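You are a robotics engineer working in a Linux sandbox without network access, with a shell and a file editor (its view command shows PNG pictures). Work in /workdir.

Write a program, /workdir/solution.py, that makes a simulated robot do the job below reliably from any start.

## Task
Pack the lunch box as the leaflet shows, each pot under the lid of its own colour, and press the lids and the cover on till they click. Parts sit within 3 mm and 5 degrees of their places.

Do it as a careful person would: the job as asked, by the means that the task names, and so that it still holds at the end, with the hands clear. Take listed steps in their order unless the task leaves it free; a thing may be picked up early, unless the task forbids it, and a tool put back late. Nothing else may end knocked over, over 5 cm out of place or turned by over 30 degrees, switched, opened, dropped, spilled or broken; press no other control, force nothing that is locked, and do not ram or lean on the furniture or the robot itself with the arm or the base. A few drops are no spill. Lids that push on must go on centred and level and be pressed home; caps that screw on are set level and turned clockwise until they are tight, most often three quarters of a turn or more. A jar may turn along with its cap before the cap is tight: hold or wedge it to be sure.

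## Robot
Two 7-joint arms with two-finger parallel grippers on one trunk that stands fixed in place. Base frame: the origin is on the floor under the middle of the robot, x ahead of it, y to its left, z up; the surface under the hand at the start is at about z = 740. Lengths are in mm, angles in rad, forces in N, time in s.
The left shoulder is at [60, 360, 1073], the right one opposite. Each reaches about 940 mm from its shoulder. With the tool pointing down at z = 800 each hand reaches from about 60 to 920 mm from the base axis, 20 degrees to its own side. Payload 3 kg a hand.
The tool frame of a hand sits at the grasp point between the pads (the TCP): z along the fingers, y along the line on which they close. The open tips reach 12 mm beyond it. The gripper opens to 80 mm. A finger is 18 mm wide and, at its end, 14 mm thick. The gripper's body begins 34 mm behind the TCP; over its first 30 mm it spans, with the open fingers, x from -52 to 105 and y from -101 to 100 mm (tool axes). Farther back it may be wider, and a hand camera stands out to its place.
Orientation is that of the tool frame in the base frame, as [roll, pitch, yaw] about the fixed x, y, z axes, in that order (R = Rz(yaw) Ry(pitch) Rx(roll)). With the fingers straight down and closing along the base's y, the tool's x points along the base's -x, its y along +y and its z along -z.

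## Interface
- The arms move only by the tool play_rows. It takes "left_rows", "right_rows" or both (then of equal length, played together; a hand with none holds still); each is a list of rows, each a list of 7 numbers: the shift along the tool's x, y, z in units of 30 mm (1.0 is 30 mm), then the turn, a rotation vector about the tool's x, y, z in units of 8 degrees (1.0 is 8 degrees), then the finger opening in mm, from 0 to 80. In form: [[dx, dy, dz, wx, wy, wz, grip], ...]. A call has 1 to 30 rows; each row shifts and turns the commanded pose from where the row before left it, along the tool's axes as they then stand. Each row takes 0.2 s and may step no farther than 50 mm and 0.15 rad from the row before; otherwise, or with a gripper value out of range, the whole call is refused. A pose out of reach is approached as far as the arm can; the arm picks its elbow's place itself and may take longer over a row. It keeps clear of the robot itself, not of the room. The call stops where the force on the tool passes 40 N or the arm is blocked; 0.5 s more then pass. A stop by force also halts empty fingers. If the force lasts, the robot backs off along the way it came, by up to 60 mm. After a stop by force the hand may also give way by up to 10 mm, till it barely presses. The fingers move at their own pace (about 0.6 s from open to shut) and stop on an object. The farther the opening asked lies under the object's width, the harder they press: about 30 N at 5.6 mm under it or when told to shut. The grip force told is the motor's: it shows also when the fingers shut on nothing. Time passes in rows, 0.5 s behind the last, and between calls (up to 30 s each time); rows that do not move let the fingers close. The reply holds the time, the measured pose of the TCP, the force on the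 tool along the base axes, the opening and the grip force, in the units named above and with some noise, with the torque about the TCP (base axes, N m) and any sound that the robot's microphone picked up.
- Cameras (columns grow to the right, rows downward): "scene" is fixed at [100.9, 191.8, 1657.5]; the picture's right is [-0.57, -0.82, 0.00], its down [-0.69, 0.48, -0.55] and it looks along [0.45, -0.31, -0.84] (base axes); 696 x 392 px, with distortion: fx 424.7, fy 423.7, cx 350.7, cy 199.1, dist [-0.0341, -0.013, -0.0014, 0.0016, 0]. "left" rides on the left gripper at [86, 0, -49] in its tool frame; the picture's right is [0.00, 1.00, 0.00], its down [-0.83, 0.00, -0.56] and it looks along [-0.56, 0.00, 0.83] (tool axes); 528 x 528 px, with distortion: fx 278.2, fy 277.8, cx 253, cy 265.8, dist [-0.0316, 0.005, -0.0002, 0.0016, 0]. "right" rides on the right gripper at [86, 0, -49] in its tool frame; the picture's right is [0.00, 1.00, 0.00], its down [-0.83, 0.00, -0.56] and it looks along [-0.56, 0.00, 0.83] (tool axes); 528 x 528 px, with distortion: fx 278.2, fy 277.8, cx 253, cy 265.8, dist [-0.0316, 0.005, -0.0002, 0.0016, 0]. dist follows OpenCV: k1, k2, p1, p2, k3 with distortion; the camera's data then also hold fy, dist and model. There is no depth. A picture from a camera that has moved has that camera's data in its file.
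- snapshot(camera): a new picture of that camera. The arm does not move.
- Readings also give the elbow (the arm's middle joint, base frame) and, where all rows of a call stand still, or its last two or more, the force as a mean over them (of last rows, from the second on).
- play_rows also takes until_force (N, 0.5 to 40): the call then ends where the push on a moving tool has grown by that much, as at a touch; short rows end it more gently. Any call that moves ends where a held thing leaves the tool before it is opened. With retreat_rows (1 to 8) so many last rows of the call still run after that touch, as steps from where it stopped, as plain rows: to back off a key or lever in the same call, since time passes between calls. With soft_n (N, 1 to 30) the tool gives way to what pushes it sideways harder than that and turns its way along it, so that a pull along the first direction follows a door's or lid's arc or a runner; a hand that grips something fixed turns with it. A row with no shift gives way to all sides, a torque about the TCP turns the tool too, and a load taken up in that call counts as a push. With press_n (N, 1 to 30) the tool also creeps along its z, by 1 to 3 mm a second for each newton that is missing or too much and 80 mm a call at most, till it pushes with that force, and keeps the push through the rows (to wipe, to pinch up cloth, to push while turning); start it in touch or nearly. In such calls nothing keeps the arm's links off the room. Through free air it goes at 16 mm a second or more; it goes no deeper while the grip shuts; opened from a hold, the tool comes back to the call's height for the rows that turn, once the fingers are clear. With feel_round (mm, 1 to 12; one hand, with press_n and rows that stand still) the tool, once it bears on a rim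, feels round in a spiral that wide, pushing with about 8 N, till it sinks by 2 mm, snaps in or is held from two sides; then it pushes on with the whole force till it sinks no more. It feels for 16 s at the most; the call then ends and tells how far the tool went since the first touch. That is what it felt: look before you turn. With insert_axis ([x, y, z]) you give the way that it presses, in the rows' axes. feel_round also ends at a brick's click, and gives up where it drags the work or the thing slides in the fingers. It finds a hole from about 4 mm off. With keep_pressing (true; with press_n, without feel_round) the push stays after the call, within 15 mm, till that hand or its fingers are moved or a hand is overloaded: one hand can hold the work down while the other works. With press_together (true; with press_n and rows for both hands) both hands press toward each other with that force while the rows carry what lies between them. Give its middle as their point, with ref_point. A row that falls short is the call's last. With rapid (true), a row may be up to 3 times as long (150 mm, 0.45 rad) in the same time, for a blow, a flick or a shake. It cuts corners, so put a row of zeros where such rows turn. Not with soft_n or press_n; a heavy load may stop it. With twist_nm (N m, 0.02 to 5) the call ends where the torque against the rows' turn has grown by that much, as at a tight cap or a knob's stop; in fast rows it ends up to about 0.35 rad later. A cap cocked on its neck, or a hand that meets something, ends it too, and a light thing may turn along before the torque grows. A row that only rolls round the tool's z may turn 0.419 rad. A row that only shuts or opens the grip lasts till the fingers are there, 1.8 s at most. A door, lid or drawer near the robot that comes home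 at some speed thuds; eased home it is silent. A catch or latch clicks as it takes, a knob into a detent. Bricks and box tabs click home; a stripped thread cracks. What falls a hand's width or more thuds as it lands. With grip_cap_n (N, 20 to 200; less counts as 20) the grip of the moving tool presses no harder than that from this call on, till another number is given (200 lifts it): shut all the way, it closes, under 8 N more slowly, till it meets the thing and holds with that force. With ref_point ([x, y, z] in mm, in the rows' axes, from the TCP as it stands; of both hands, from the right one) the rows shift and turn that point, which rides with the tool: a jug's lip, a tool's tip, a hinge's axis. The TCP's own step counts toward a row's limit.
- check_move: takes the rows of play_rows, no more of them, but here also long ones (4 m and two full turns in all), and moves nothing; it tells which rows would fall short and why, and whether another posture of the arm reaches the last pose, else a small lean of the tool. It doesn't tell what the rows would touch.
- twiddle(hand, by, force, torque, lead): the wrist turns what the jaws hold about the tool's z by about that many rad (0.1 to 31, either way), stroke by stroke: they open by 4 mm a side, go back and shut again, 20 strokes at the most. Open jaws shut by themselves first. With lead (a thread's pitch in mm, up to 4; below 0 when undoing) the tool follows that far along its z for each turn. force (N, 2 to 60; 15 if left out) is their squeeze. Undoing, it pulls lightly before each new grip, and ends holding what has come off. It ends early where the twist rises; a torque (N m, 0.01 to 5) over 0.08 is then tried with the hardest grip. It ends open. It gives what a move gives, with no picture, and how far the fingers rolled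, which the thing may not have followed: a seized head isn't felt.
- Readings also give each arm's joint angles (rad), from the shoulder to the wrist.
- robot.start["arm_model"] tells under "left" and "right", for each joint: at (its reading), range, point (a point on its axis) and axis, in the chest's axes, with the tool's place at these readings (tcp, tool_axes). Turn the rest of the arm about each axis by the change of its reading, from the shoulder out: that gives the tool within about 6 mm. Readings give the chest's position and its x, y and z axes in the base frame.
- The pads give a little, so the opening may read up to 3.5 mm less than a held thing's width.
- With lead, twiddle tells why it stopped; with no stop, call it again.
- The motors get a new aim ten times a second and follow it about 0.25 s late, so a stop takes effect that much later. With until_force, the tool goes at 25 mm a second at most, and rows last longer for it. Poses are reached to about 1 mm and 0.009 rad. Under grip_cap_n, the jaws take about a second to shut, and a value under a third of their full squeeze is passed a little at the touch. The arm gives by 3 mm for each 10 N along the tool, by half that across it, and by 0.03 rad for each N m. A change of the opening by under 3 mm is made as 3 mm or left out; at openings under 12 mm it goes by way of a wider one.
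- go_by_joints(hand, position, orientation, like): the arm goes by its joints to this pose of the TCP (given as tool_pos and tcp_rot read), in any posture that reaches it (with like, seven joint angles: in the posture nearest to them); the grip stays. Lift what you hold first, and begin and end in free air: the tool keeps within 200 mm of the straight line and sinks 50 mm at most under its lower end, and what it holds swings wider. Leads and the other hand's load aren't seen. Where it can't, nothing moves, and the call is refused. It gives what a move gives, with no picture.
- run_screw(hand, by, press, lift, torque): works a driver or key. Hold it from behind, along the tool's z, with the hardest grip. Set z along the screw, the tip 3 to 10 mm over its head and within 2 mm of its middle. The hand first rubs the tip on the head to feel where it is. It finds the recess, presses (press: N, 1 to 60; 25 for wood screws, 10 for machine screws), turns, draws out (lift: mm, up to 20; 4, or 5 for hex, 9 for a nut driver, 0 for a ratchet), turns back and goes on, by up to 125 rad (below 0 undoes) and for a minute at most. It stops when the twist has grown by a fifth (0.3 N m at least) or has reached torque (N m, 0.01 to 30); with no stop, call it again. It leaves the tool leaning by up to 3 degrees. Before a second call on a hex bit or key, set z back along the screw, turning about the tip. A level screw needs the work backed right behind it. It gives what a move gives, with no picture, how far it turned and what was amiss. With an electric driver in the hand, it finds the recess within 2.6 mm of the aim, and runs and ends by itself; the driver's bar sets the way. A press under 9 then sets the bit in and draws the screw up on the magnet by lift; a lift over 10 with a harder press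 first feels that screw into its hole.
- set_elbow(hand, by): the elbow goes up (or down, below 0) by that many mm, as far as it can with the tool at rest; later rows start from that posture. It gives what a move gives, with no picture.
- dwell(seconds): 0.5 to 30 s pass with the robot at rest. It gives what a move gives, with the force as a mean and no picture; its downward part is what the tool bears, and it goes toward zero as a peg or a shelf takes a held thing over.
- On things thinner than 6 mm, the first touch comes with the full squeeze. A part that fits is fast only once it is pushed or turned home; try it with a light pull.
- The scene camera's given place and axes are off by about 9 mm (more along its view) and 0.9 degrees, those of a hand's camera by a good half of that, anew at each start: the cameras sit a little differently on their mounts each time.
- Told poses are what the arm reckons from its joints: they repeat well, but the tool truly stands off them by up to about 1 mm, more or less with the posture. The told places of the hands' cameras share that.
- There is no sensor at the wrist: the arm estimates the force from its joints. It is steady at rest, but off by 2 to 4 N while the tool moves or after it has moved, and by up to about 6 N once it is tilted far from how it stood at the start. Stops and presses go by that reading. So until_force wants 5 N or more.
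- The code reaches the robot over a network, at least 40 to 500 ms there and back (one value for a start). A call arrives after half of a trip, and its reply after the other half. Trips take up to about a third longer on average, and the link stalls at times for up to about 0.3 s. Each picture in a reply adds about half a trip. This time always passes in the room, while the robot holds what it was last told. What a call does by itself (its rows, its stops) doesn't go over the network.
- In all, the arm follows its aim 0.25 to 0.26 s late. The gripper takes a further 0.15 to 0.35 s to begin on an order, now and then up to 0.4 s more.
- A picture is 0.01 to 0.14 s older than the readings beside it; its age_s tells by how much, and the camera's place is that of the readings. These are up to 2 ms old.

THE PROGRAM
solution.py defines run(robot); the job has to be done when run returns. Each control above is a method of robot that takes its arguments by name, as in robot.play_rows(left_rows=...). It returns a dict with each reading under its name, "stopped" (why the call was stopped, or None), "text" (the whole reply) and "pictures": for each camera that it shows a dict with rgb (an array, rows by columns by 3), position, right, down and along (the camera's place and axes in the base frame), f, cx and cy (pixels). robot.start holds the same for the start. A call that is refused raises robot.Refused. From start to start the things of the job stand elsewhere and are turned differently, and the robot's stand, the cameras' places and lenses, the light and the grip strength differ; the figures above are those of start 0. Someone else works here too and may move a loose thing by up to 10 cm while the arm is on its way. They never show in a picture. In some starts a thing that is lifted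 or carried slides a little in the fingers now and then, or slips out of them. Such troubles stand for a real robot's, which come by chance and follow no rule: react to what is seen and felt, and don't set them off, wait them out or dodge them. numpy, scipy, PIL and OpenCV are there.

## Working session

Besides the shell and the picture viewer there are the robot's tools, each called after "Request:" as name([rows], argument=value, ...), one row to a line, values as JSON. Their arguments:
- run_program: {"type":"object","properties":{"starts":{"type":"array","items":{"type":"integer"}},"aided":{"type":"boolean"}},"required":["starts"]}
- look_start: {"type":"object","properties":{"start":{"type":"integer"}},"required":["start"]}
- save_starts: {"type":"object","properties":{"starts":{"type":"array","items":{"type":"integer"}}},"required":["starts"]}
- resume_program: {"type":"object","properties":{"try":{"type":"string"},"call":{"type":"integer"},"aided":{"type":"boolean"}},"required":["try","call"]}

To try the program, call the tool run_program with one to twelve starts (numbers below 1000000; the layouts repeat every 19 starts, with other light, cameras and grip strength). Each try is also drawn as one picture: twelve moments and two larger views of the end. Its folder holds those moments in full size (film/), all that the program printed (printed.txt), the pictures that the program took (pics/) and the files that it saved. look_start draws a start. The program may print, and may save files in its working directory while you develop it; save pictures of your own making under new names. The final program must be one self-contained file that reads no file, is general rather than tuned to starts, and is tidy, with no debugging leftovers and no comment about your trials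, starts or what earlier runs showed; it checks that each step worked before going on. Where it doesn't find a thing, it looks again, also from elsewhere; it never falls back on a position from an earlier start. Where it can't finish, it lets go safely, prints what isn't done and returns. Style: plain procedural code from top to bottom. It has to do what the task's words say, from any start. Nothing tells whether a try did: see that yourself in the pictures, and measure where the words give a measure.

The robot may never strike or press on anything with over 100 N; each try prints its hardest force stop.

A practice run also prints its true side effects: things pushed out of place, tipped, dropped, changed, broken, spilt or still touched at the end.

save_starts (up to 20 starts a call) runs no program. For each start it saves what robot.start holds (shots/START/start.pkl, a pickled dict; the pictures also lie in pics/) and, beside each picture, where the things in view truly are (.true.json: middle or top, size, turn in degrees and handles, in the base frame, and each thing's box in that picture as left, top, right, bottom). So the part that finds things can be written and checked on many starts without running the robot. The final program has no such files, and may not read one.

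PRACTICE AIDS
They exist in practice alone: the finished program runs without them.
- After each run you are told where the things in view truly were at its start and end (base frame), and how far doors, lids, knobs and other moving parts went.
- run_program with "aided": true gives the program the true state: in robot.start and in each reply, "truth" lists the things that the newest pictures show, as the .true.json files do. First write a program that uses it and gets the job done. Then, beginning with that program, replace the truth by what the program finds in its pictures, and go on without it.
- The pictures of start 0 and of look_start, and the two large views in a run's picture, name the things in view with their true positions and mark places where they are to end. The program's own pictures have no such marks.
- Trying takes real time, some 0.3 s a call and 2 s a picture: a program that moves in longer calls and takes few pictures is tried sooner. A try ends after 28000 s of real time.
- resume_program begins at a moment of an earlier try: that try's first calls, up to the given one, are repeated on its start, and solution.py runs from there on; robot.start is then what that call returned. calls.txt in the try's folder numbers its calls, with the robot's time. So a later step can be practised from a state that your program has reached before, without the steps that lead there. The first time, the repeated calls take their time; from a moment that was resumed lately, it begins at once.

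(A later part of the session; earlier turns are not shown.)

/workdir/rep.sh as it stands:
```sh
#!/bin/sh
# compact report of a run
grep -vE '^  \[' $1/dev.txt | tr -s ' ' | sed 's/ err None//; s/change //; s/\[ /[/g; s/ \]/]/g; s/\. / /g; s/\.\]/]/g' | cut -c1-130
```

```bash
cd /workdir && cat sum.sh && ./sum.sh 036 2>&1 | cut -c1-220 | head -120; cat runs/036_start*/printed.txt
```

```text
#!/bin/sh
for d in runs/$1_*; do echo "== $d"; ./rep.sh $d | grep -E 'SLIP|DROP|FOUND|TROUBLE|HANDED|drag|ferry|scoop|False|Traceback' | cut -c1-100; grep FINAL $d/dev.txt; grep INSERTED $d/dev.txt | awk '$(NF-1)>14' ; done
== runs/036_start158
SPOT ice pack False 0.00/204 [0 0 0 0] err [4 90.8 0] tilt 0/0
FOUND ice pack pics 57-65 [324 -303 740 151] err [-0.1 1.1 0] tilt 0/0 13s
SLIP ice pack
FOUND ice pack pics 67-75 [323 -305 740 149] err [0 1.4 0] tilt 0/0 13s
TAKE spoon right ferry cost 41 slant 24/24 w 12 [458 -378 740 18] 
FINAL wd 0.6/0/-0 od 1.2/0/-0 rp 1.2/0 yp 1.1/0 gp 0.7/0 bp 0.7/0 rl 1.2/0 yl 1.1/0 gl 0.7/0 bl 0.7/0 ip 1.2/0/-0 ss 0.5/0/-0 cc 0.0/1/-0
INSERTED orange divider True 45 calls
== runs/036_start159
DROP white divider 1 15
FOUND white divider pics 22-30 [625 -268 742 82] err [-0.1 -0.2 0] tilt 90/90 9s
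TAKE white divider right ferry cost 77 slant 90/0 w 32 [625 -268 742 82] PASS
HANDED True
TAKE red lid left ferry cost 17 slant 0/0 w 56 [731 72 740 -59] 
SPOT red lid False 0.00/127 [-0 0 0 0] err [19 -65 0] tilt 0/0
FOUND red lid pics 52-60 [484 9 740 131] err [-0.2 -0.2 0] tilt 0/0 3s
TAKE yellow lid left ferry cost 32 slant 12/12 w 56 [850 165 740 -44] 
TAKE green lid left ferry cost 45 slant 24/24 w 56 [826 62 740 18] 
FINAL wd 0.6/0/-1 od 0.6/0/-1 rp 1.0/0 yp 0.9/0 gp 1.1/0 bp 0.9/0 rl 1.0/0 yl 0.9/0 gl 1.1/0 bl 0.9/0 ip 1.3/0/-1 ss 1.8/0/0 cc 0.0/1/-1
== runs/036_start160
SPOT box False 0.00/0 [0 -0 0 -0] err [-1.5 0.6 0] tilt 0/0
SLIP cover
FOUND cover pics 64-72 [730 -357 740 89] err [-0.5 0.6 0.5] tilt 0/0 3s
PLACED spoon False [-0.21 -1.11] 0.86/86
FOUND spoon pics 75-83 [504 -116 773 -105] err [-0.9 1.2 -0.4] tilt 0/0 in box 14s
FINAL wd 0.5/0/0 od 0.5/0/0 rp 0.5/0 yp 0.6/0 gp 1.5/0 bp 1.5/0 rl 0.5/0 yl 0.6/0 gl 1.5/0 bl 1.5/0 ip 1.3/0/0 ss 1.1/0/0 cc 0.0/1/0
== runs/036_start161
DROP white divider 0 13
FOUND white divider pics 22-30 [458 -253 753 94] err [0 0.1 0.2] tilt 0/0 9s
TAKE white divider right ferry cost 0 slant 0/0 w 4 [458 -253 753 94] 
TAKE blue pot left ferry cost 50 slant 31/31 w 49 [898 201 740 -35] 
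SLIP ice pack
FOUND ice pack pics 66-74 [464 -138 740 1] err [-0.4 0.2 0] tilt 0/0 9s
FINAL wd 0.3/0/-0 od 1.2/0/-0 rp 0.9/0 yp 0.6/0 gp 1.0/0 bp 1.6/0 rl 0.9/0 yl 0.6/0 gl 1.0/0 bl 1.6/0 ip 2.7/0/-0 ss 0.9/0/-0 cc 0.0/1/-0
INSERTED white divider True 15 calls
== runs/036_start162
DROP orange divider 2 10
FOUND orange divider pics 25-33 [598 -352 740 93] err [0.9 0.8 0] tilt 0/0 4s
SPOT red pot False 0.00/127 [-0 0 0 0] err [-61 -11.3 0] tilt 0/0
FOUND red pot pics 38-46 [599 32 740 62] err [0.9 -0.1 0] tilt 0/0 7s
TAKE yellow lid left ferry cost 26 slant 0/0 w 56 [732 135 740 85] 
TAKE blue lid left ferry cost 44 slant 24/24 w 56 [857 83 740 -47] 
FINAL wd 0.9/0/0 od 0.3/0/0 rp 0.7/0 yp 1.0/0 gp 0.3/0 bp 1.3/0 rl 0.7/0 yl 1.0/0 gl 0.3/0 bl 1.3/0 ip 0.8/0/0 ss 0.7/0/-1 cc 0.0/1/0
INSERTED orange divider True 15 calls
== runs/036_start163
DROP white divider 0 10
FOUND white divider pics 22-30 [516 -254 753 78] err [0.8 0.6 -0.2] tilt 0/0 9s
TAKE white divider right ferry cost 0 slant 0/0 w 4 [516 -254 753 78] 
SLIP yellow lid
FOUND yellow lid pics 56-64 [623 152 740 26] err [0.8 0.5 0] tilt 0/0 9s
FINAL wd 1.2/0/0 od 1.2/0/0 rp 1.2/0 yp 1.2/0 gp 1.1/0 bp 1.1/0 rl 1.2/0 yl 1.2/0 gl 1.1/0 bl 1.1/0 ip 1.1/0/0 ss 1.6/0/0 cc 0.0/1/0
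== runs/036_start164
TAKE red lid left ferry cost 91 slant 31/31 w 56 [893 192 740 -34] 
FINAL wd 0.9/0/-0 od 0.4/0/-0 rp 0.2/0 yp 0.8/0 gp 0.3/0 bp 1.2/0 rl 0.2/0 yl 0.8/0 gl 0.3/0 bl 1.2/0 ip 1.3/0/-0 ss 1.1/0/-0 cc 0.0/1/-0
INSERTED white divider True 16 calls
INSERTED red lid True 15 calls
== runs/036_start165
DROP white divider 0 14
FOUND white divider pics 22-30 [552 -396 753 -80] err [0.7 -1.6 0.2] tilt 0/0 9s
TAKE white divider right ferry cost 1 slant 0/0 w 4 [552 -396 753 -80] 
TAKE red pot left ferry cost 31 slant 12/12 w 49 [817 54 740 -39] 
SLIP yellow pot
FOUND yellow pot pics 43-51 [448 -16 740 113] err [0.5 -0.7 0] tilt 0/0 12s
TAKE yellow lid right ferry cost 30 slant 12/12 w 56 [801 -59 740 20] 
FINAL wd 0.7/0/0 od 0.4/0/0 rp 0.3/0 yp 1.0/0 gp 1.1/0 bp 1.4/0 rl 0.3/0 yl 1.0/0 gl 1.1/0 bl 1.4/0 ip 1.0/0/0 ss 0.2/0/-1 cc 0.0/1/0
== runs/036_start166
TAKE yellow lid right ferry cost 49 slant 24/24 w 56 [845 -55 740 40] 
TAKE green lid left ferry cost 44 slant 24/24 w 56 [839 29 740 -33] 
TAKE ice pack right ferry cost 94 slant 12/12 w 47 [722 -302 740 89] 
FINAL wd 0.2/0/0 od 0.2/0/0 rp 1.1/0 yp 1.7/0 gp 1.0/0 bp 0.6/0 rl 0.6/0 yl 1.7/0 gl 1.0/0 bl 0.6/0 ip 1.6/0/0 ss 1.5/0/0 cc 0.0/1/0
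== runs/036_start167
DROP white divider 1 10
FOUND white divider pics 22-30 [523 -321 751 -17] err [-0.1 0.6 -0.3] tilt 93/94 9s
TAKE white divider right drag cost 212 slant 93/0 w 0 [523 -321 751 -17] 
FOUND white divider pics 32-40 [530 -340 751 -22] err [-0.7 0.4 -0.3] tilt 94/95 7s
TAKE white divider right ferry cost 80 slant 90/7 w 32 [530 -340 751 -22] PASS
FOUND white divider pics 42-50 [530 -340 751 -20] err [-0.7 0.6 -0.2] tilt 94/95 8s
TAKE white divider right ferry cost 160 slant 90/7 w 32 [530 -340 751 -20] PASS
FOUND white divider pics 52-60 [530 -340 751 -26] err [-0.4 0.5 -0] tilt 95/95 10s
TAKE white divider right ferry cost 171 slant 90/7 w 32 [530 -340 751 -26] 
FOUND white divider pics 62-70 [530 -340 751 -25] err [-0.6 0.5 -0.5] tilt 94/95 11s
TAKE white divider right ferry cost 240 slant 90/7 w 32 [530 -340 751 -25] PASS
FOUND white divider pics 72-80 [530 -340 751 -14] err [-0.6 0.5 -0.1] tilt 93/95 11s
TAKE white divider right drag cost 220 slant 93/0 w 0 [530 -340 751 -14] 
FOUND white divider pics 82-90 [533 -351 751 -25] err [-0.2 0.4 -0.4] tilt 94/95 11s
TAKE white divider right drag cost 158 slant 94/0 w 0 [533 -351 751 -25] 
FOUND white divider pics 92-100 [530 -341 751 -21] err [-0.8 0.4 0.6] tilt 94/95 8s
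TAKE white divider right drag cost 245 slant 94/0 w 0 [530 -341 751 -21] 
FOUND white divider pics 102-110 [541 -375 751 149] err [-0.7 0.3 0.5] tilt 95/96 11s
TAKE white divider right drag cost 107 slant 95/0 w 0 [541 -375 751 149] 
FOUND white divider pics 112-120 [538 -367 751 -29] err [-0.5 0.8 0.3] tilt 95/96 8s
TAKE white divider right drag cost 130 slant 95/0 w 0 [538 -367 751 -29] 
FOUND white divider pics 122-130 [533 -360 750 -30] err [-0.2 -0.1 -0.1] tilt 95/96 9s
TAKE white divider right ferry cost 80 slant 90/7 w 32 [533 -360 750 -30] PASS
HANDED True
SPOT orange divider False 0.01/157 [0 0 0 -0] err [-9 43.2 0] tilt 0/0
FOUND orange divider pics 136-144 [509 -470 744 55] err [-0.1 0.6 0] tilt 0/0 7s
SPOT yellow lid False 0.03/113 [0 -0 0 -0] err [-27.6 -11 0] tilt 0/0
FOUND yellow lid pics 166-174 [776 -279 740 105] err [-0.6 0.1 0] tilt 0/0 13s
FINAL wd 1.0/0/0 od 0.6/0/0 rp 1.8/0 yp 1.3/0 gp 0.6/0 bp 0.6/0 rl 1.8/0 yl 1.3/0 gl 0.6/0 bl 0.6/0 ip 0.6/0/0 ss 1.1/0/0 cc 0.0/1/-1
== runs/036_start168
TAKE blue lid left ferry cost 32 slant 12/12 w 56 [812 45 740 -38] 
TAKE spoon right drag cost 25 slant 0/0 w 0 [394 -576 740 20] 
FINAL wd 0.6/0/0 od 0.6/0/0 rp 1.2/0 yp 1.0/0 gp 1.2/0 bp 1.1/0 rl 1.2/0 yl 1.0/0 gl 1.2/0 bl 1.1/0 ip 1.0/0/0 ss 0.6/0/0 cc 0.0/1/0
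== runs/036_start169
DROP white divider 0 11
FOUND white divider pics 22-30 [502 -339 753 95] err [-1.2 -0.2 0] tilt 0/0 10s
TAKE white divider right ferry cost 0 slant 0/0 w 4 [502 -339 753 95] 
FINAL wd 0.5/0/0 od 0.5/0/0 rp 0.9/0 yp 0.3/0 gp 1.5/0 bp 0.9/0 rl 0.9/0 yl 0.3/0 gl 1.5/0 bl 0.9/0 ip 0.6/0/0 ss 2.0/0/0 cc 0.0/1/0
INSERTED white divider True 16 calls
INSERTED orange divider True 16 calls
```

```bash
cd /workdir && awk '/TAKE orange divider/,/INSERTED orange divider/' runs/036_start158/dev.txt | cut -c1-210 | sed 's/ q \[.*\]//' | head -80
```

```text
TAKE orange divider right pack cost 1 slant 0/0 w 4 [ 528. -240.  744.   86.] 
  [86] approach>travel>move r n=9 pos [ 529.4 -226.2  843.8] F [ 0.7  2.1 -1.1] w 15.9 0.1
  [87] approach>travel>move r n=2 pos [ 529.  -225.7  815.2] F [-0.7  2.   0.1] w 15.9 0.1
  [88] PIC 24 take>approach>approach
SPOT orange divider True 1.00/93 change [-0.  -0.1  0.   0.2] err [-0.1  0.3  0. ] tilt 0/0
  [89] take>line_up>move r n=3 pos [ 529.6 -225.9  801.5] F [-1.2  1.1 -0.7] w 15.9 0.1
  [90] deliver>take>line_up r n=4 pos [ 529.4 -225.7  791. ] F [-0.6  1.3 -0.4] w 15.9 0.0
  [91] deliver>take>lower r n=6 pos [ 529.4 -225.8  773.7] F [0.1 1.7 0. ] w 15.9 0.0
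  [92] take>shut_on>set_grip r n=3 pos [ 529.4 -225.8  773.8] F [0.1 1.9 0.2] w 3.3 37.5
  [93] deliver>rise>move r n=7 pos [ 529.5 -225.7  797.2] F [-1.4  1.6 -2.4] w 3.3 37.0
  [94] sight_seat>travel>move r n=3 pos [ 529.1 -226.1  840.2] F [ 0.8  2.3 -0.4] w 3.3 37.2
  [95] sight_seat>travel>move r n=12 pos [643.7 -29.3 841.5] F [-0.8  1.6 -0.1] w 3.3 37.0
  [96] PIC 25 insert>insert>sight_seat
HOLD orange divider [ 0.9 -0.3 -0.9  0.4] 0.98/147 err [-1.2  0.4  2.3] tilt 4/4
SPOT box True 0.94/392 change [-0.3 -0.3  0.   0.1] err [-0.6  1.1  0. ] tilt 0/0
  [97] insert>insert>move r n=7 pos [644.6  -2.8 833.7] F [-0.6  0.5 -1.2] w 3.3 37.1
  [98] insert>line_up>move r n=3 pos [644.4  -2.7 818. ] F [-0.1  1.5  0.7] w 3.3 37.0
  [99] insert>insert>line_up r n=4 pos [644.7  -2.9 807.9] F [-1.1  1.7  0.6] w 3.3 36.9
  [100] insert>insert>line_up r n=4 pos [644.7  -2.8 807.9] F [-1.8  2.2  0.4] w 3.3 37.6
  [101] insert>insert>line_up r n=4 pos [644.7  -2.5 807.7] F [-1.5  1.8  0.6] w 3.3 37.3
  [102] insert>insert>line_up r n=4 pos [644.7  -2.4 808.2] F [-1.6  2.   0.4] w 3.3 37.2
  [103] insert>insert>line_up r n=4 pos [645.1  -2.8 807.8] F [-0.9  0.8 -0.1] w 3.3 36.8
  [104] insert>insert>lower r n=30 pos [645.3  -3.  796.3] F [-1.4  2.4  0.4] w 3.3 37.1 stopped in row 16 (right hand): the force on the tool changed by as much as was asked; the commande
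  [105] insert>insert>move r n=8 pos [645.4  -2.  834.1] F [-0.7  2.  -1.8] w 3.3 37.1
  [106] sight_seat>travel>move r n=2 pos [645.7  -2.3 842. ] F [-1.   1.3 -0.9] w 3.3 37.5
  [107] sight_seat>travel>move r n=2 pos [645.8 -28.8 841.9] F [-0.2  0.9  0.8] w 3.3 36.9
  [108] PIC 26 insert>insert>sight_seat
HOLD orange divider [ 0.1 -0.1 -0.  -0. ] 0.99/146 err [-1.4  0.6  2.2] tilt 1/1
SPOT box True 0.91/379 change [-0.2  0.1  0.  -0.1] err [-0.5  1.3  0. ] tilt 0/0
  [109] insert>insert>move r n=7 pos [645.6  -2.2 834. ] F [ 0.2  1.8 -1.3] w 3.3 36.8
  [110] insert>line_up>move r n=3 pos [645.8  -2.5 818.5] F [0.3 1.8 0.2] w 3.3 37.3
  [111] insert>insert>line_up r n=4 pos [645.6  -2.2 808.4] F [1.1 2.  0. ] w 3.3 36.2
  [112] insert>insert>lower r n=30 pos [646.2  -2.7 797.4] F [-0.7  1.2  0.9] w 3.3 37.1 stopped in row 16 (right hand): the force on the tool changed by as much as was asked; the commande
  [113] insert>insert>move r n=8 pos [645.7  -2.6 834. ] F [-0.7  3.8 -1.8] w 3.3 37.1
  [114] sight_seat>travel>move r n=2 pos [645.5  -2.6 843.8] F [ 0.3  2.5 -2. ] w 3.3 36.6
  [115] sight_seat>travel>move r n=2 pos [645.4 -28.7 843.4] F [ 0.5  1.9 -0.7] w 3.3 36.7
  [116] PIC 27 insert>insert>sight_seat
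HOLD orange divider [ 0.3  0.1 -0.   0. ] 1.00/145 err [-1.2  0.6  0.1] tilt 0/0
SPOT box True 0.97/374 change [-0.3  0.2  0.   0. ] err [-0.3  1.6  0. ] tilt 0/0
  [117] insert>insert>move r n=7 pos [645.9  -2.4 835.4] F [ 0.6  0.4 -1. ] w 3.3 37.3
  [118] insert>line_up>move r n=3 pos [645.8  -2.  820.6] F [ 0.3  1.3 -2.2] w 3.3 36.8
  [119] insert>insert>line_up r n=4 pos [646.6  -1.8 810.2] F [ 0.1  1.5 -2. ] w 3.3 37.0
  [120] insert>insert>line_up r n=4 pos [645.7  -2.7 810.2] F [ 0.2  1.5 -1.2] w 3.3 36.9
  [121] insert>insert>lower r n=30 pos [645.7  -2.5 796.7] F [-0.1  0.7  0. ] w 3.3 36.6 stopped in row 18 (right hand): the force on the tool changed by as much as was asked; the commande
  [122] insert>insert>move r n=8 pos [646.6  -2.3 834.8] F [-0.6  2.1 -2.8] w 3.3 37.1
  [123] sight_seat>travel>move r n=2 pos [646.3  -2.3 843.1] F [-1.1  2.6 -1.1] w 3.3 37.2
  [124] sight_seat>travel>move r n=2 pos [645.8 -29.1 842.8] F [ 0.1  2.  -0.7] w 3.3 36.8
  [125] PIC 28 insert>insert>sight_seat
HOLD orange divider [ 0.  0. -0.  0.] 1.00/145 err [-1.1  1.5  0.7] tilt 0/0
SPOT box True 0.97/376 change [-0.1  0.   0.  -0. ] err [-0.3  1.6  0. ] tilt 0/0
  [126] insert>insert>move r n=7 pos [644.8  -2.  835.1] F [ 0.6  1.  -1.8] w 3.3 37.2
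  [127] insert>line_up>move r n=3 pos [644.7  -2.7 819.6] F [-1.1  3.1 -1.1] w 3.3 37.7
  [128] insert>insert>line_up r n=4 pos [645.3  -2.5 809.9] F [-0.2  0.6 -1.4] w 3.3 36.6
  [129] insert>insert>line_up r n=4 pos [644.5  -2.9 810.7] F [-1.7  1.  -0.3] w 3.3 37.0
  [130] insert>insert>line_up r n=4 pos [644.2  -2.9 810. ] F [-1.4  2.  -0.9] w 3.3 36.8
  [131] insert>insert>line_up r n=4 pos [645.1  -2.2 809.5] F [-0.4  2.3 -1.2] w 3.3 37.1
  [132] insert>insert>line_up r n=4 pos [644.4  -3.  809.9] F [0.  3.5 0.4] w 3.3 37.4
  [133] insert>insert>line_up r n=4 pos [644.9  -1.9 810.1] F [ 0.4  1.5 -0.9] w 3.3 36.8
  [134] insert>insert>line_up r n=4 pos [644.1  -2.5 809.8] F [ 0.7  0.2 -0.8] w 3.3 36.8
  [135] insert>insert>line_up r n=4 pos [644.4  -2.2 809.9] F [-0.6  0.9 -1.3] w 3.3 37.0
  [136] insert>insert>line_up r n=4 pos [644.4  -2.3 810. ] F [ 0.7  1.2 -2.1] w 3.3 37.0
  [137] insert>insert>lower r n=30 pos [645.3  -2.6 779.4] F [0.2 3.4 0.1] w 3.3 36.7
  [138] insert>insert>lower r n=6 pos [645.7  -2.6 775.7] F [-0.4  1.5  3.1] w 3.3 37.1
INSERTED orange divider True 45 calls
```

View /workdir/runs/036_start167/film.png

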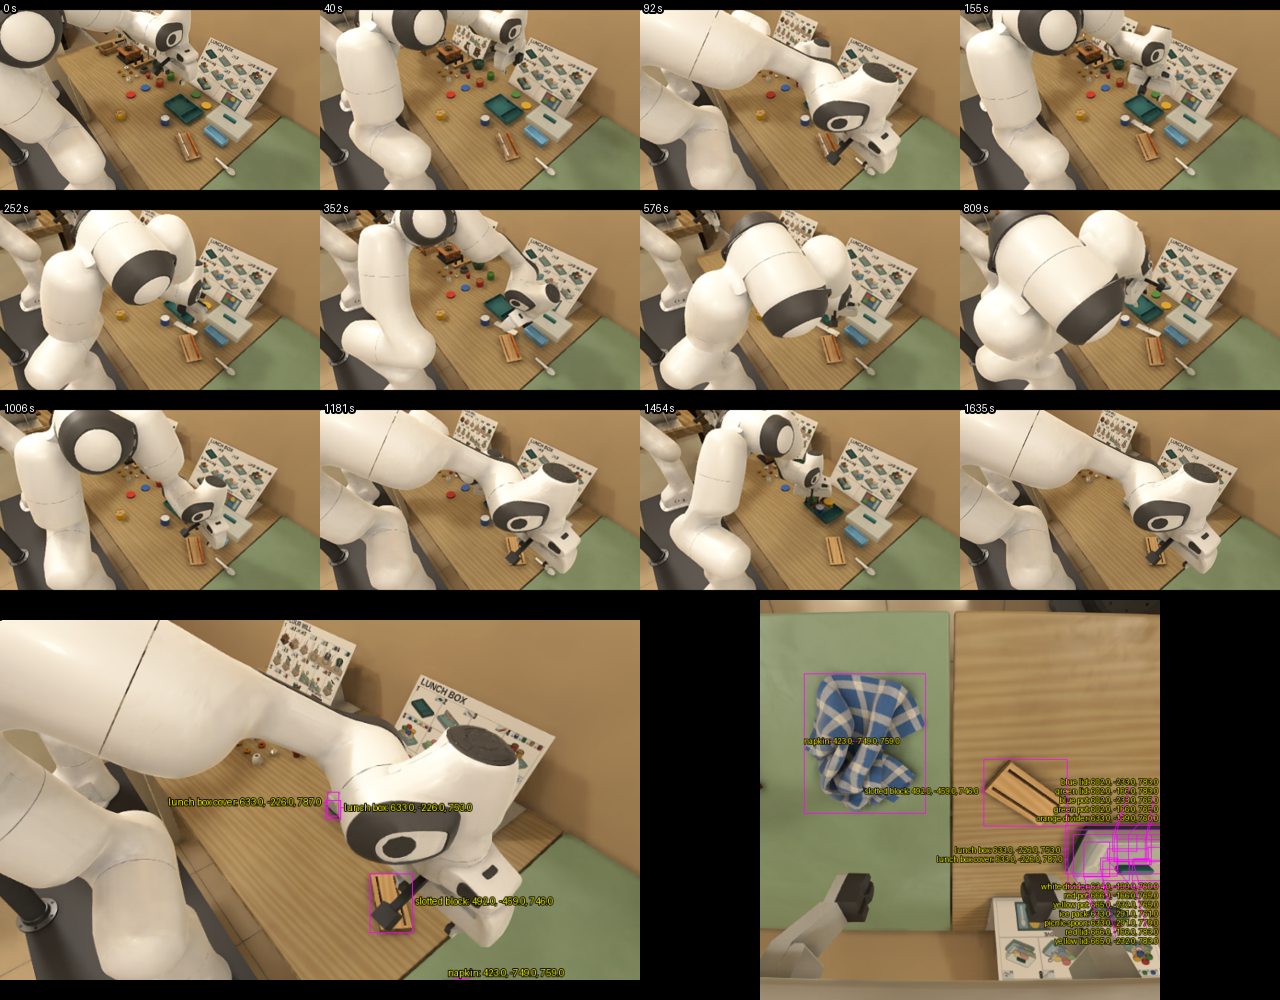

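```bash
cd /workdir && ./mk.sh final && python3 lint.py && wc solution.py && cat src/3_vision.py
```

```text
unused ['run']
long []
 1701 10345 78797 solution.py
# ---------------------------------------------------------------- pictures

NOMINAL_MOUNT = frame(86.0, 0.0, -48.7, 90, 0, -34.2)                # the hand camera in the tool frame


def snapshot(hand):
    view = make_view(hand, W.robot.snapshot(camera=hand)["pictures"][hand], opening(hand))
    W.reading_offset[hand] += 0.5 * (measured(hand)[:3, 3] - view.tool[:3, 3])
    return view


def make_view(hand, picture, width):
    told = np.eye(4)
    u, _, v = np.linalg.svd(np.column_stack([picture["right"], picture["down"], picture["along"]]))
    told[:3, :3], told[:3, 3] = u @ v, picture["position"]
    lens = np.array([[picture["f"], 0, picture["cx"]], [0, picture.get("fy", picture["f"]), picture["cy"]], [0, 0, 1]])
    return SimpleNamespace(hand=hand, told=told, lens=lens, dist=np.array(picture.get("dist", [0.0] * 5), float),
                           rgb=picture["rgb"], tool=told @ inverse(NOMINAL_MOUNT), opening=width)


def camera(view, mount=None):
    return view.told @ (W.mount[view.hand] if mount is None else mount)


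def project(view, points, mount=None):
    """Pixels of points; those that are not ahead of the camera land far outside the picture."""
    q = apply(inverse(camera(view, mount)), points)
    ahead = np.maximum(q[..., 2], 0.6 * np.hypot(q[..., 0], q[..., 1]) + 1e-6)
    x, y = q[..., 0] / ahead, q[..., 1] / ahead
    k1, k2, p1, p2, k3 = view.dist
    r = x * x + y * y
    g = 1 + r * (k1 + r * (k2 + r * k3))
    return np.stack([view.lens[0, 0] * (x * g + 2 * p1 * x * y + p2 * (r + 2 * x * x)) + view.lens[0, 2],
                     view.lens[1, 1] * (y * g + p1 * (r + 2 * y * y) + 2 * p2 * x * y) + view.lens[1, 2]], -1)


def on_plane(view, pixels, z):
    flat = cv2.undistortPoints(np.array(pixels, float).reshape(-1, 1, 2), view.lens, view.dist)[:, 0]
    eye = camera(view)
    rays = np.column_stack([flat, np.ones(len(flat))]) @ eye[:3, :3].T
    return eye[:3, 3] + rays * ((z - eye[2, 3]) / np.minimum(rays[:, 2], -0.05))[:, None]


def square(size):
    return np.ones((size, size), np.uint8)


def band(x, low, high, soft):
    return np.clip(np.minimum(x - low, high - x) / soft + 0.5, 0, 1)


HUES = {"teal": (155, 31, 20, 0.1), "ice": (194, 18, 12, 0.12), "blue": (232, 26, 8, 0.22),   # hue, its spread and
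        "green": (102, 32, 16, 0.4), "red": (0, 17, 8, 0.4), "yellow": (46, 13, 4, 0.63),     # blur, least saturation
        "orange": (20, 10, 4, 0.66)}


def likeness(view, rgb, colour):
    """How well pixels match a colour, from 0 to 1: one answer for each way in which that colour may show."""
    balanced = rgb.astype(np.float32) * W.balance[view.hand] / 255
    h, s, v = np.moveaxis(cv2.cvtColor(balanced, cv2.COLOR_RGB2HSV), -1, 0)
    pale = band(s, -1, 0.32, 0.1)
    if colour in ("white", "table"):
        wood = band(h, 24, 46, 2) * band(s, 0.36, 0.66, 0.02)
        mat = band(h, 60, 94, 6) * band(s, 0.17, 0.36, 0.04)
        white, bluish = pale * (1 - mat) * band(v, 0.4, 9, 0.1), band(h, 150, 260, 20) * band(s, 0.1, 9, 0.06)
        return [white, white * (1 - bluish)] if colour == "white" else [np.maximum(wood, mat) * (v > 0.15)]
    usual, spread, soft, faint = HUES[colour]
    hue = band(wrap(h - usual), -spread, spread, soft)
    if colour == "yellow":                                           # in glare it pales, but towards lemon
        s = s + 0.012 * (h - 44)
    pure = hue * band(s, faint, 9, 0.1)
    if colour in ("yellow", "orange"):
        return [match * band(v, 0.14, 9, 0.06) for match in (pure, hue * band(s, faint - 0.12, 9, 0.1))]
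    return [pure, np.maximum(hue, pale)] if colour in ("ice", "blue") else [pure]   # the wood's glow turns blue grey


def white_balance(views):
    """Gains that give the table's wood its usual hue."""
    pixels = np.concatenate([view.rgb[:330:4, ::4].reshape(-1, 3) for view in views]).astype(np.float32)
    h, s, _ = cv2.cvtColor(pixels[None] / 255, cv2.COLOR_RGB2HSV)[0].T
    wood = pixels[(h > 20) & (h < 50) & (s > 0.28) & (s < 0.65)]
    return np.array([1.225, 1.0, 0.662], np.float32) / np.median(wood / wood[:, 1:2], axis=0)


def sample(image, pixels):
    pixels = pixels.astype(np.float32)
    return cv2.remap(image, pixels[..., 0], pixels[..., 1], cv2.INTER_LINEAR)


def in_picture(view, pixels):
    rows, columns = view.rgb.shape[:2]
    return (pixels > 5).all(-1) & (pixels[..., 0] < columns - 6) & (pixels[..., 1] < rows - 50)


# ---------------------------------------------------------------- fitting the outlines of things

def fingers(width, margin=1.5):
    """The fingers as solids in the tool frame."""
    solids = []
    for side in (1, -1):
        sections = ((TIP + margin, 0, 14), (-6, 0, 14), (-36, 0, 28))
        for pair in (sections[:2], sections[1:]):
            solids.append(solid([(x * (10 + margin), side * (width / 2 + y), z) for z, inner, outer in pair
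                                 for x in (-1, 1) for y in (inner - margin, outer + margin)]))
    return solids


def crosses(eye, points, T, shape, far):
    """Whether the sight line to each point meets a convex solid before the share `far` of its length."""
    back = inverse(T)
    eye = apply(back, eye)
    start = shape.faces[:, :3] @ eye + shape.faces[:, 3]
    slope = (apply(back, points) - eye) @ shape.faces[:, :3].T
    t = -start / np.where(abs(slope) < 1e-9, 1e-9, slope)
    enter = np.where(slope < 0, t, 0).max(1)
    return enter < np.minimum(np.where(slope >= 0, t, np.inf).min(1), far)


def hidden(view, points, ignore=()):
    """Whether points lie behind the fingers or behind other things."""
    eye = camera(view)[:3, 3]
    screens = [(view.tool, shape) for shape in fingers(view.opening)]
    for name, T in W.things.items():
        if name not in ignore:
            screens += [(T, shape) for shape in KIT[name].body]
    if W.held and W.held.hand == view.hand and W.held.name not in ignore:
        screens += [(view.tool @ W.held.pose, shape) for shape in KIT[W.held.name].body]
    return np.any([crosses(eye, points, T, shape, 0.99) for T, shape in screens], axis=0)


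def visible_outline(view, name, T, spacing=3.0):
    """Points on the visible outline of a thing, in its own frame, and the way the outline runs there."""
    eye = camera(view)
    shapes = KIT[name].outline
    alike = [(W.things[other], shape) for other in W.packed for shape in KIT[other].outline
             if other != name and KIT[other].colour == KIT[name].colour]
    points, runs = [np.zeros((0, 3))], [np.zeros((0, 3))]
    for shape in shapes:
        q = apply(inverse(eye) @ T, shape.points)
        if q[:, 2].min() < 10:
            continue
        flat = view.lens[0, 0] * q[:, :2] / q[:, 2:]
        a = cv2.convexHull(flat.astype(np.float32), returnPoints=False)[:, 0]
        b = np.roll(a, -1)
        ends = np.concatenate([[0], np.cumsum(np.linalg.norm(flat[b] - flat[a], axis=1))])
        along = np.arange(spacing / 2, min(ends[-1], 6000), spacing)
        k = np.searchsorted(ends, along) - 1
        t = (along - ends[k]) / (ends[k + 1] - ends[k])
        t = t * q[a[k], 2] / (t * q[a[k], 2] + (1 - t) * q[b[k], 2])
        side = shape.points[b[k]] - shape.points[a[k]]
        p = shape.points[a[k]] + side * t[:, None]
        keep = in_picture(view, project(view, apply(T, p)))
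        if name in W.packed and name.endswith("pot"):                # its foot is lost in the dark of the box
            keep &= p[:, 2] > 30
        if KIT[name].rest and tilt(T) < 5:                           # and so is a divider's, there or in the rack
            keep &= apply(T, p)[:, 2] > TABLE + 16
        for pose, other in [(T, other) for other in shapes if other is not shape] + alike:
            keep &= ~crosses(eye[:3, 3], apply(T, p), pose, other, np.inf)
        points.append(p[keep])
        runs.append((side / np.linalg.norm(side, axis=1)[:, None])[keep])
    points, runs = np.concatenate(points), np.concatenate(runs)
    keep = ~hidden(view, apply(T, points), ignore=(name, name.replace("lid", "pot")))
    return points[keep], runs[keep]


def find_edges(view, name, T, reach):
    """Search across the expected outline for the place where the thing's colour ends."""
    points, runs = visible_outline(view, name, T)
    edges = SimpleNamespace(view=view, expected=len(points), points=points, pixels=np.zeros((0, 2)),
                            normals=np.zeros((0, 2)))
    if not len(points):
        return edges
    pixels = project(view, apply(T, points))
    tangents = project(view, apply(T, points + 0.01 * runs)) - pixels
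    tangents /= np.linalg.norm(tangents, axis=1)[:, None] + 1e-12
    normals = np.column_stack([tangents[:, 1], -tangents[:, 0]])
    offsets = np.arange(-reach - 4, reach + 4.1, 0.5)
    image = view.rgb.astype(np.float32)
    profile = np.mean([sample(image, (pixels + k * tangents)[:, None] + normals[:, None] * offsets[:, None])
                       for k in (-1, 0, 1)], axis=0)
    drop = np.max([np.maximum(match[:, :-10], match[:, 3:-7]) - np.minimum(match[:, 10:], match[:, 7:-3])
                   for match in likeness(view, profile, KIT[name].colour)], axis=0)
    drop = np.pad(drop, ((0, 0), (5, 5)))
    slope = np.pad(np.linalg.norm(profile[:, 2:] - profile[:, :-2], axis=2), ((0, 0), (1, 1)))
    peak = (slope >= np.roll(slope, 1, 1)) & (slope > np.roll(slope, -1, 1)) & (abs(offsets) <= reach)
    merit = peak * (drop > 0.4) * (slope > 5) * drop * np.sqrt(slope) * np.exp(-0.5 * (offsets / reach) ** 2)
    found = merit.max(1) > 0
    best = merit.argmax(1)[found]
    before, top, after = (slope[found][np.arange(len(best)), best + k] for k in (-1, 0, 1))
    offset = offsets[best] + 0.25 * (before - after) / np.minimum(before - 2 * top + after, -1e-6)
    edges.points, edges.normals = points[found], normals[found]
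    edges.pixels = pixels[found] + normals[found] * offset[:, None]
    return edges


def misfit(edges, T, mount=None):
    return ((project(edges.view, apply(T, edges.points), mount) - edges.pixels) * edges.normals).sum(1)


def support(views, name, T, tolerance=1.5):
    """The share of the expected outline that the pictures show, and the number of points expected."""
    shown = expected = 0
    for view in views:
        limit = tolerance * max(1.0, 140 / np.linalg.norm(middle(name, T) - camera(view)[:3, 3]))
        edges = find_edges(view, name, T, limit + 1)
        shown, expected = shown + (abs(misfit(edges, T)) < limit).sum(), expected + edges.expected
    return shown / max(expected, 1), expected


def belief(views, name, T):
    """How well the pictures bear out a pose; a few points count for less than many, and an occupied place for none."""
    points = apply(T, filling(name))
    if any(within(other, pose, points).mean() > 0.4 for other, pose in W.things.items()
           if other != name and other not in W.packed):
        return 0.0
    share, expected = support(views, name, T, 2.0)
    return share * expected / (expected + 60)


SLIDING, FLOATING = ("x", "y", "yaw"), ("x", "y", "z", "yaw", "pitch", "roll")


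def fit(views, name, T, reaches=(12, 6, 3, 2), free=SLIDING, about=None):
    """Move a pose, in the ways that are free, till the thing's outline lies on the edges in the pictures."""
    free = [way for way in free if way != "yaw" or KIT[name].period or tilt(T) > 5]
    for reach in reaches:
        found = [find_edges(view, name, T, reach) for view in views]
        pivot = frame(*middle(name, T)) if about is None else about
        if sum(len(edges.points) for edges in found) < 12:
            break

        def moved(x):
            return pivot @ frame(**dict(zip(free, x))) @ inverse(pivot) @ T

        def errors(x):
            pose = moved(x)
            return np.concatenate([misfit(edges, pose) + x[-1] for edges in found] + [0.1 * x[:-1], 4 * x[-1:]])

        T = moved(least_squares(errors, np.zeros(len(free) + 1), loss="cauchy", f_scale=reach / 4, xtol=1e-3,
                                ftol=1e-4).x)
    return T


# ---------------------------------------------------------------- finding things

def paint(image, spots, value):
    cv2.fillConvexPoly(image, cv2.convexHull(np.round(spots).astype(np.int32)), float(value))


def patches(view, name):
    """The borders of the patches of a thing's colour, with and without other things that are alike or pale."""
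    known, borders = np.zeros(view.rgb.shape[:2], np.uint8), {}
    for other, T in W.things.items():
        if other != name and (KIT[other].colour == KIT[name].colour or other in ("cover", "ice pack")):
            paint(known, project(view, apply(T, KIT[other].corners)), 1)
    for match in likeness(view, view.rgb, KIT[name].colour):
        for mask in (match > 0.5, (match > 0.5) & (cv2.dilate(known, square(5)) == 0)):
            mask = cv2.morphologyEx(mask.astype(np.uint8), cv2.MORPH_CLOSE, square(5))
            for border in cv2.findContours(mask, cv2.RETR_LIST, cv2.CHAIN_APPROX_SIMPLE)[0]:
                if cv2.arcLength(border, True) > 50:
                    borders[tuple(np.array(cv2.boundingRect(border)) // 3)] = border[:, 0].astype(float)
    return list(borders.values())


def footprint(view, border, level):
    """The middle, length, width and turn of a patch that lies at some height."""
    (x, y), (a, b), yaw = cv2.minAreaRect(on_plane(view, border, level)[:, :2].astype(np.float32))
    return (x, y, a, b, yaw) if a > b else (x, y, b, a, yaw + 90)


def extent(name):
    return np.ptp(np.concatenate([shape.points for shape in KIT[name].outline]), axis=0)


def guesses(view, name):
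    """Rough upright poses from the patches that have about the thing's size."""
    (length, width, height), z = extent(name), TABLE + KIT[name].rest
    for border in patches(view, name):
        x, y, a, b, yaw = footprint(view, border, middle(name, frame(z=z))[2])
        if 0.7 * length < a < 1.15 * length + 1.5 * height and 0.6 * width < b < 1.15 * width + 1.5 * height:
            for flip in ((0, 180) if name == "spoon" else (0,)):
                yield frame(x, y, z, yaw + flip)


def detect(views, name):
    """The pose of a thing upright on the table that the pictures bear out best, or None."""
    found, period = [], KIT[name].period or 1
    for view in views:
        for T in guesses(view, name):
            if not any(gap(T, old) < 5 and abs(wrap(heading(T) - heading(old), period)) < 5 for old in found):
                T = fit([view], name, T, (12, 6, 3))
                if support([view], name, T)[0] > 0.45:
                    found.append(fit(views, name, T, (5, 3)))
    best = max(found, key=lambda T: belief(views, name, T), default=None)
    return best if found and belief(views, name, best) > 0.36 else None


# ---------------------------------------------------------------- finding things that have fallen

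COMPASS = np.array([(np.cos(a), np.sin(a)) for a in np.radians(range(0, 360, 30))]).T


def sightings(views, name):
    """Sets of patches, one to a picture, whose sight lines meet, each with the point where they do."""
    size, found = np.linalg.norm(extent(name)), {}
    borders = [[border for border in patches(view, name)
                if 0.4 * size < footprint(view, border, TABLE + 25)[2] < 1.5 * size] for view in views]
    showing = [(view, seen, np.array([(border.min(0) + border.max(0)) / 2 for border in seen]))
               for view, seen in zip(views, borders) if seen]
    for view, _, pixels in showing:
        for pixel in pixels:
            line = np.concatenate([on_plane(view, pixel, TABLE + z) for z in range(0, 100, 4)])
            misses = [np.linalg.norm(project(other, line)[:, None] - others, axis=2) for other, _, others in showing]
            k = np.argmin(sum(np.minimum(miss.min(1), 25) for miss in misses))
            picks = tuple((i, miss[k].argmin()) for i, miss in enumerate(misses) if miss[k].min() < 25)
            if len(picks) > 1:
                found[picks] = line[k], [(showing[i][0], showing[i][1][j]) for i, j in picks]
    return sorted(found.values(), key=lambda sighting: -len(sighting[1]))[:10]


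def fallen_guesses(views, name):
    """Rough poses, any way up, in which the thing would fill its patches."""
    points, centred = np.concatenate([shape.points for shape in KIT[name].outline]), frame(*-middle(name, np.eye(4)))
    for point, patch_set in sightings(views, name):
        def errors(x, turn):
            placed = apply(frame(*(point + x[:3]), *x[3:]) @ turn, points)
            return np.concatenate([(project(view, placed) @ COMPASS).max(0) - (border @ COMPASS).max(0)
                                   for view, border in patch_set] + [0.02 * x])

        found = []
        for roll in {"cover": (0,), "spoon": (0, 90, 180, -90)}.get(name, (0, 45, 90, -45)):
            turn = min((frame(yaw=yaw, roll=roll) @ centred for yaw in range(0, 360, 15)),
                       key=lambda turn: abs(errors(np.zeros(6), turn)).sum())
            x = least_squares(errors, np.zeros(6), args=(turn,), loss="soft_l1", max_nfev=25).x
            found.append((abs(errors(x, turn)).mean(), frame(*(point + x[:3]), *x[3:]) @ turn))
        least, kept = min(error for error, _ in found), []
        for error, T in found:
            if error < 2 * least + 1 and all(np.linalg.norm((T - old)[:3, 2]) > 0.2 for old in kept):
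                kept.append(T)
        yield from kept


def settled(views, name, T):
    """A pose that is nearly square is made so, and then laid on the table if it nearly lies on it."""
    if leaning(T):
        return T
    T = squared(name, T)
    return fit(views, name, on_table(name, T), (4, 2)) if lowest(name, T) < TABLE + 2.5 else T


def locate(views, name, hints=()):
    """The pose of a thing that may lie anyhow, or None; standing as usual has the benefit of the doubt."""
    fitted = [fit(views, name, T, (10, 5, 3, 2), FLOATING) for T in (*hints, *fallen_guesses(views, name))]
    rated = [(belief(views, name, T), T) for T in fitted if TABLE - 12 < lowest(name, T) < TABLE + 80]
    rating, best = max(rated, key=lambda entry: entry[0], default=(0.0, None))
    upright = detect(views, name)
    if upright is not None and belief(views, name, upright) > rating - 0.08:
        return upright
    return settled(views, name, best) if rating > 0.36 else None


def mark_contrasts(views, name, T):
    """How much the colour brightens along each of a thing's marks that a picture would show."""
    contrasts = []
    for view in views:
        image = cv2.GaussianBlur(view.rgb.astype(np.float32), (3, 3), 0)
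        for line, facing in KIT[name].marks:
            points = apply(T, line)
            sight, pixels = camera(view)[:3, 3] - points[0], project(view, points)
            if (T[:3, :3] @ facing @ sight > 0.22 * np.linalg.norm(sight) and in_picture(view, pixels).all()
                    and not hidden(view, points, ignore=(name,)).any()):
                shades = sample(image, pixels[None])[0]
                gain = (shades - np.minimum.accumulate(shades)).max(0)
                contrasts.append(np.linalg.norm(gain) / (np.linalg.norm(shades.max(0)) + 15))
    return np.array(contrasts)


def right_way_up(views, name, T):
    """Of the two poses with the same outline, the one whose marks the pictures show."""
    poses = sorted((T, T @ frame(z=2 * middle(name, np.eye(4))[2], roll=180)), key=tilt)
    return max(poses, key=lambda pose: (np.minimum(mark_contrasts(views, name, pose), 0.25) - 0.11).sum())


# ---------------------------------------------------------------- calibrating the hand cameras

def find_box(views):
    """The box as the best single picture shows it; a free height takes up the camera's error."""
    poses = [(view, fit([view], "box", T, (14, 8, 4, 2), FLOATING)) for view in views for T in guesses(view, "box")]
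    rating, T = max(((belief([view], "box", T), T) for view, T in poses), key=lambda entry: entry[0], default=(0, None))
    return frame(*T[:2, 3], TABLE, heading(T)) if rating > 0.45 else None


def box_way_round(views, T):
    """Of the two ways the box may lie, the one that has its partition where the pictures show it."""
    def contrast(pose):
        total = 0.0
        for view in views:
            lines = np.array([[(PARTITION + dx, y, RIM) for y in range(-50, 51, 5)] for dx in (-3.5, 0, 3.5)])
            pixels = project(view, apply(pose, lines))
            if in_picture(view, pixels).all():
                before, top, after = np.median(sample(view.rgb, pixels)[..., 1], axis=1)
                total += abs(top - before) + abs(top - after)
        return total
    return max((T, T @ frame(yaw=180)), key=contrast)


def fit_mount(hand, found, T, scale, turning):
    """Fit the camera's seat on the hand, its shift alone or its turn too, together with the box's pose."""
    def changed(x):
        return W.mount[hand] @ frame(*x[:3], *(turning * x[3:6])), T @ frame(x[6], x[7], turning * x[8], x[9])

    def errors(x):
        mount, pose = changed(x)
        return np.concatenate([misfit(edges, pose, mount) + x[10] for edges in found]
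                              + [0.1 * x[:3], x[3:6], 4 * x[8:9], 4 * x[10:]])

    x = least_squares(errors, np.zeros(11), loss="soft_l1", f_scale=scale, xtol=1e-4, ftol=1e-5).x
    W.mount[hand], pose = changed(x)
    return pose


def calibrate(hand, far, close, box):
    """Calibrate a hand camera on the box; tells whether the close views agree.

    The last word on the camera's place goes to the views with the fingers straight down, as they are at work.
    """
    W.mount[hand] = np.eye(4)
    loose = [find_edges(view, "box", fit([view], "box", box, (26, 14, 6), FLOATING), 4) for view in close]
    box = fit_mount(hand, loose, box, 2.0, turning=True)
    for reach in (8, 4, 2, 2):
        box = fit_mount(hand, [find_edges(view, "box", box, reach) for view in far + close], box, reach / 6, True)
    box = at_height(box, TABLE)
    for reach in (3, 2):
        found = [find_edges(view, "box", box, reach) for view in close if slant(view.tool) < 5]
        box = fit_mount(hand, found, box, reach / 6, turning=False)
    W.things["box"] = box
    return all(support([view], "box", box, 2.5)[0] > 0.6 for view in close)
```

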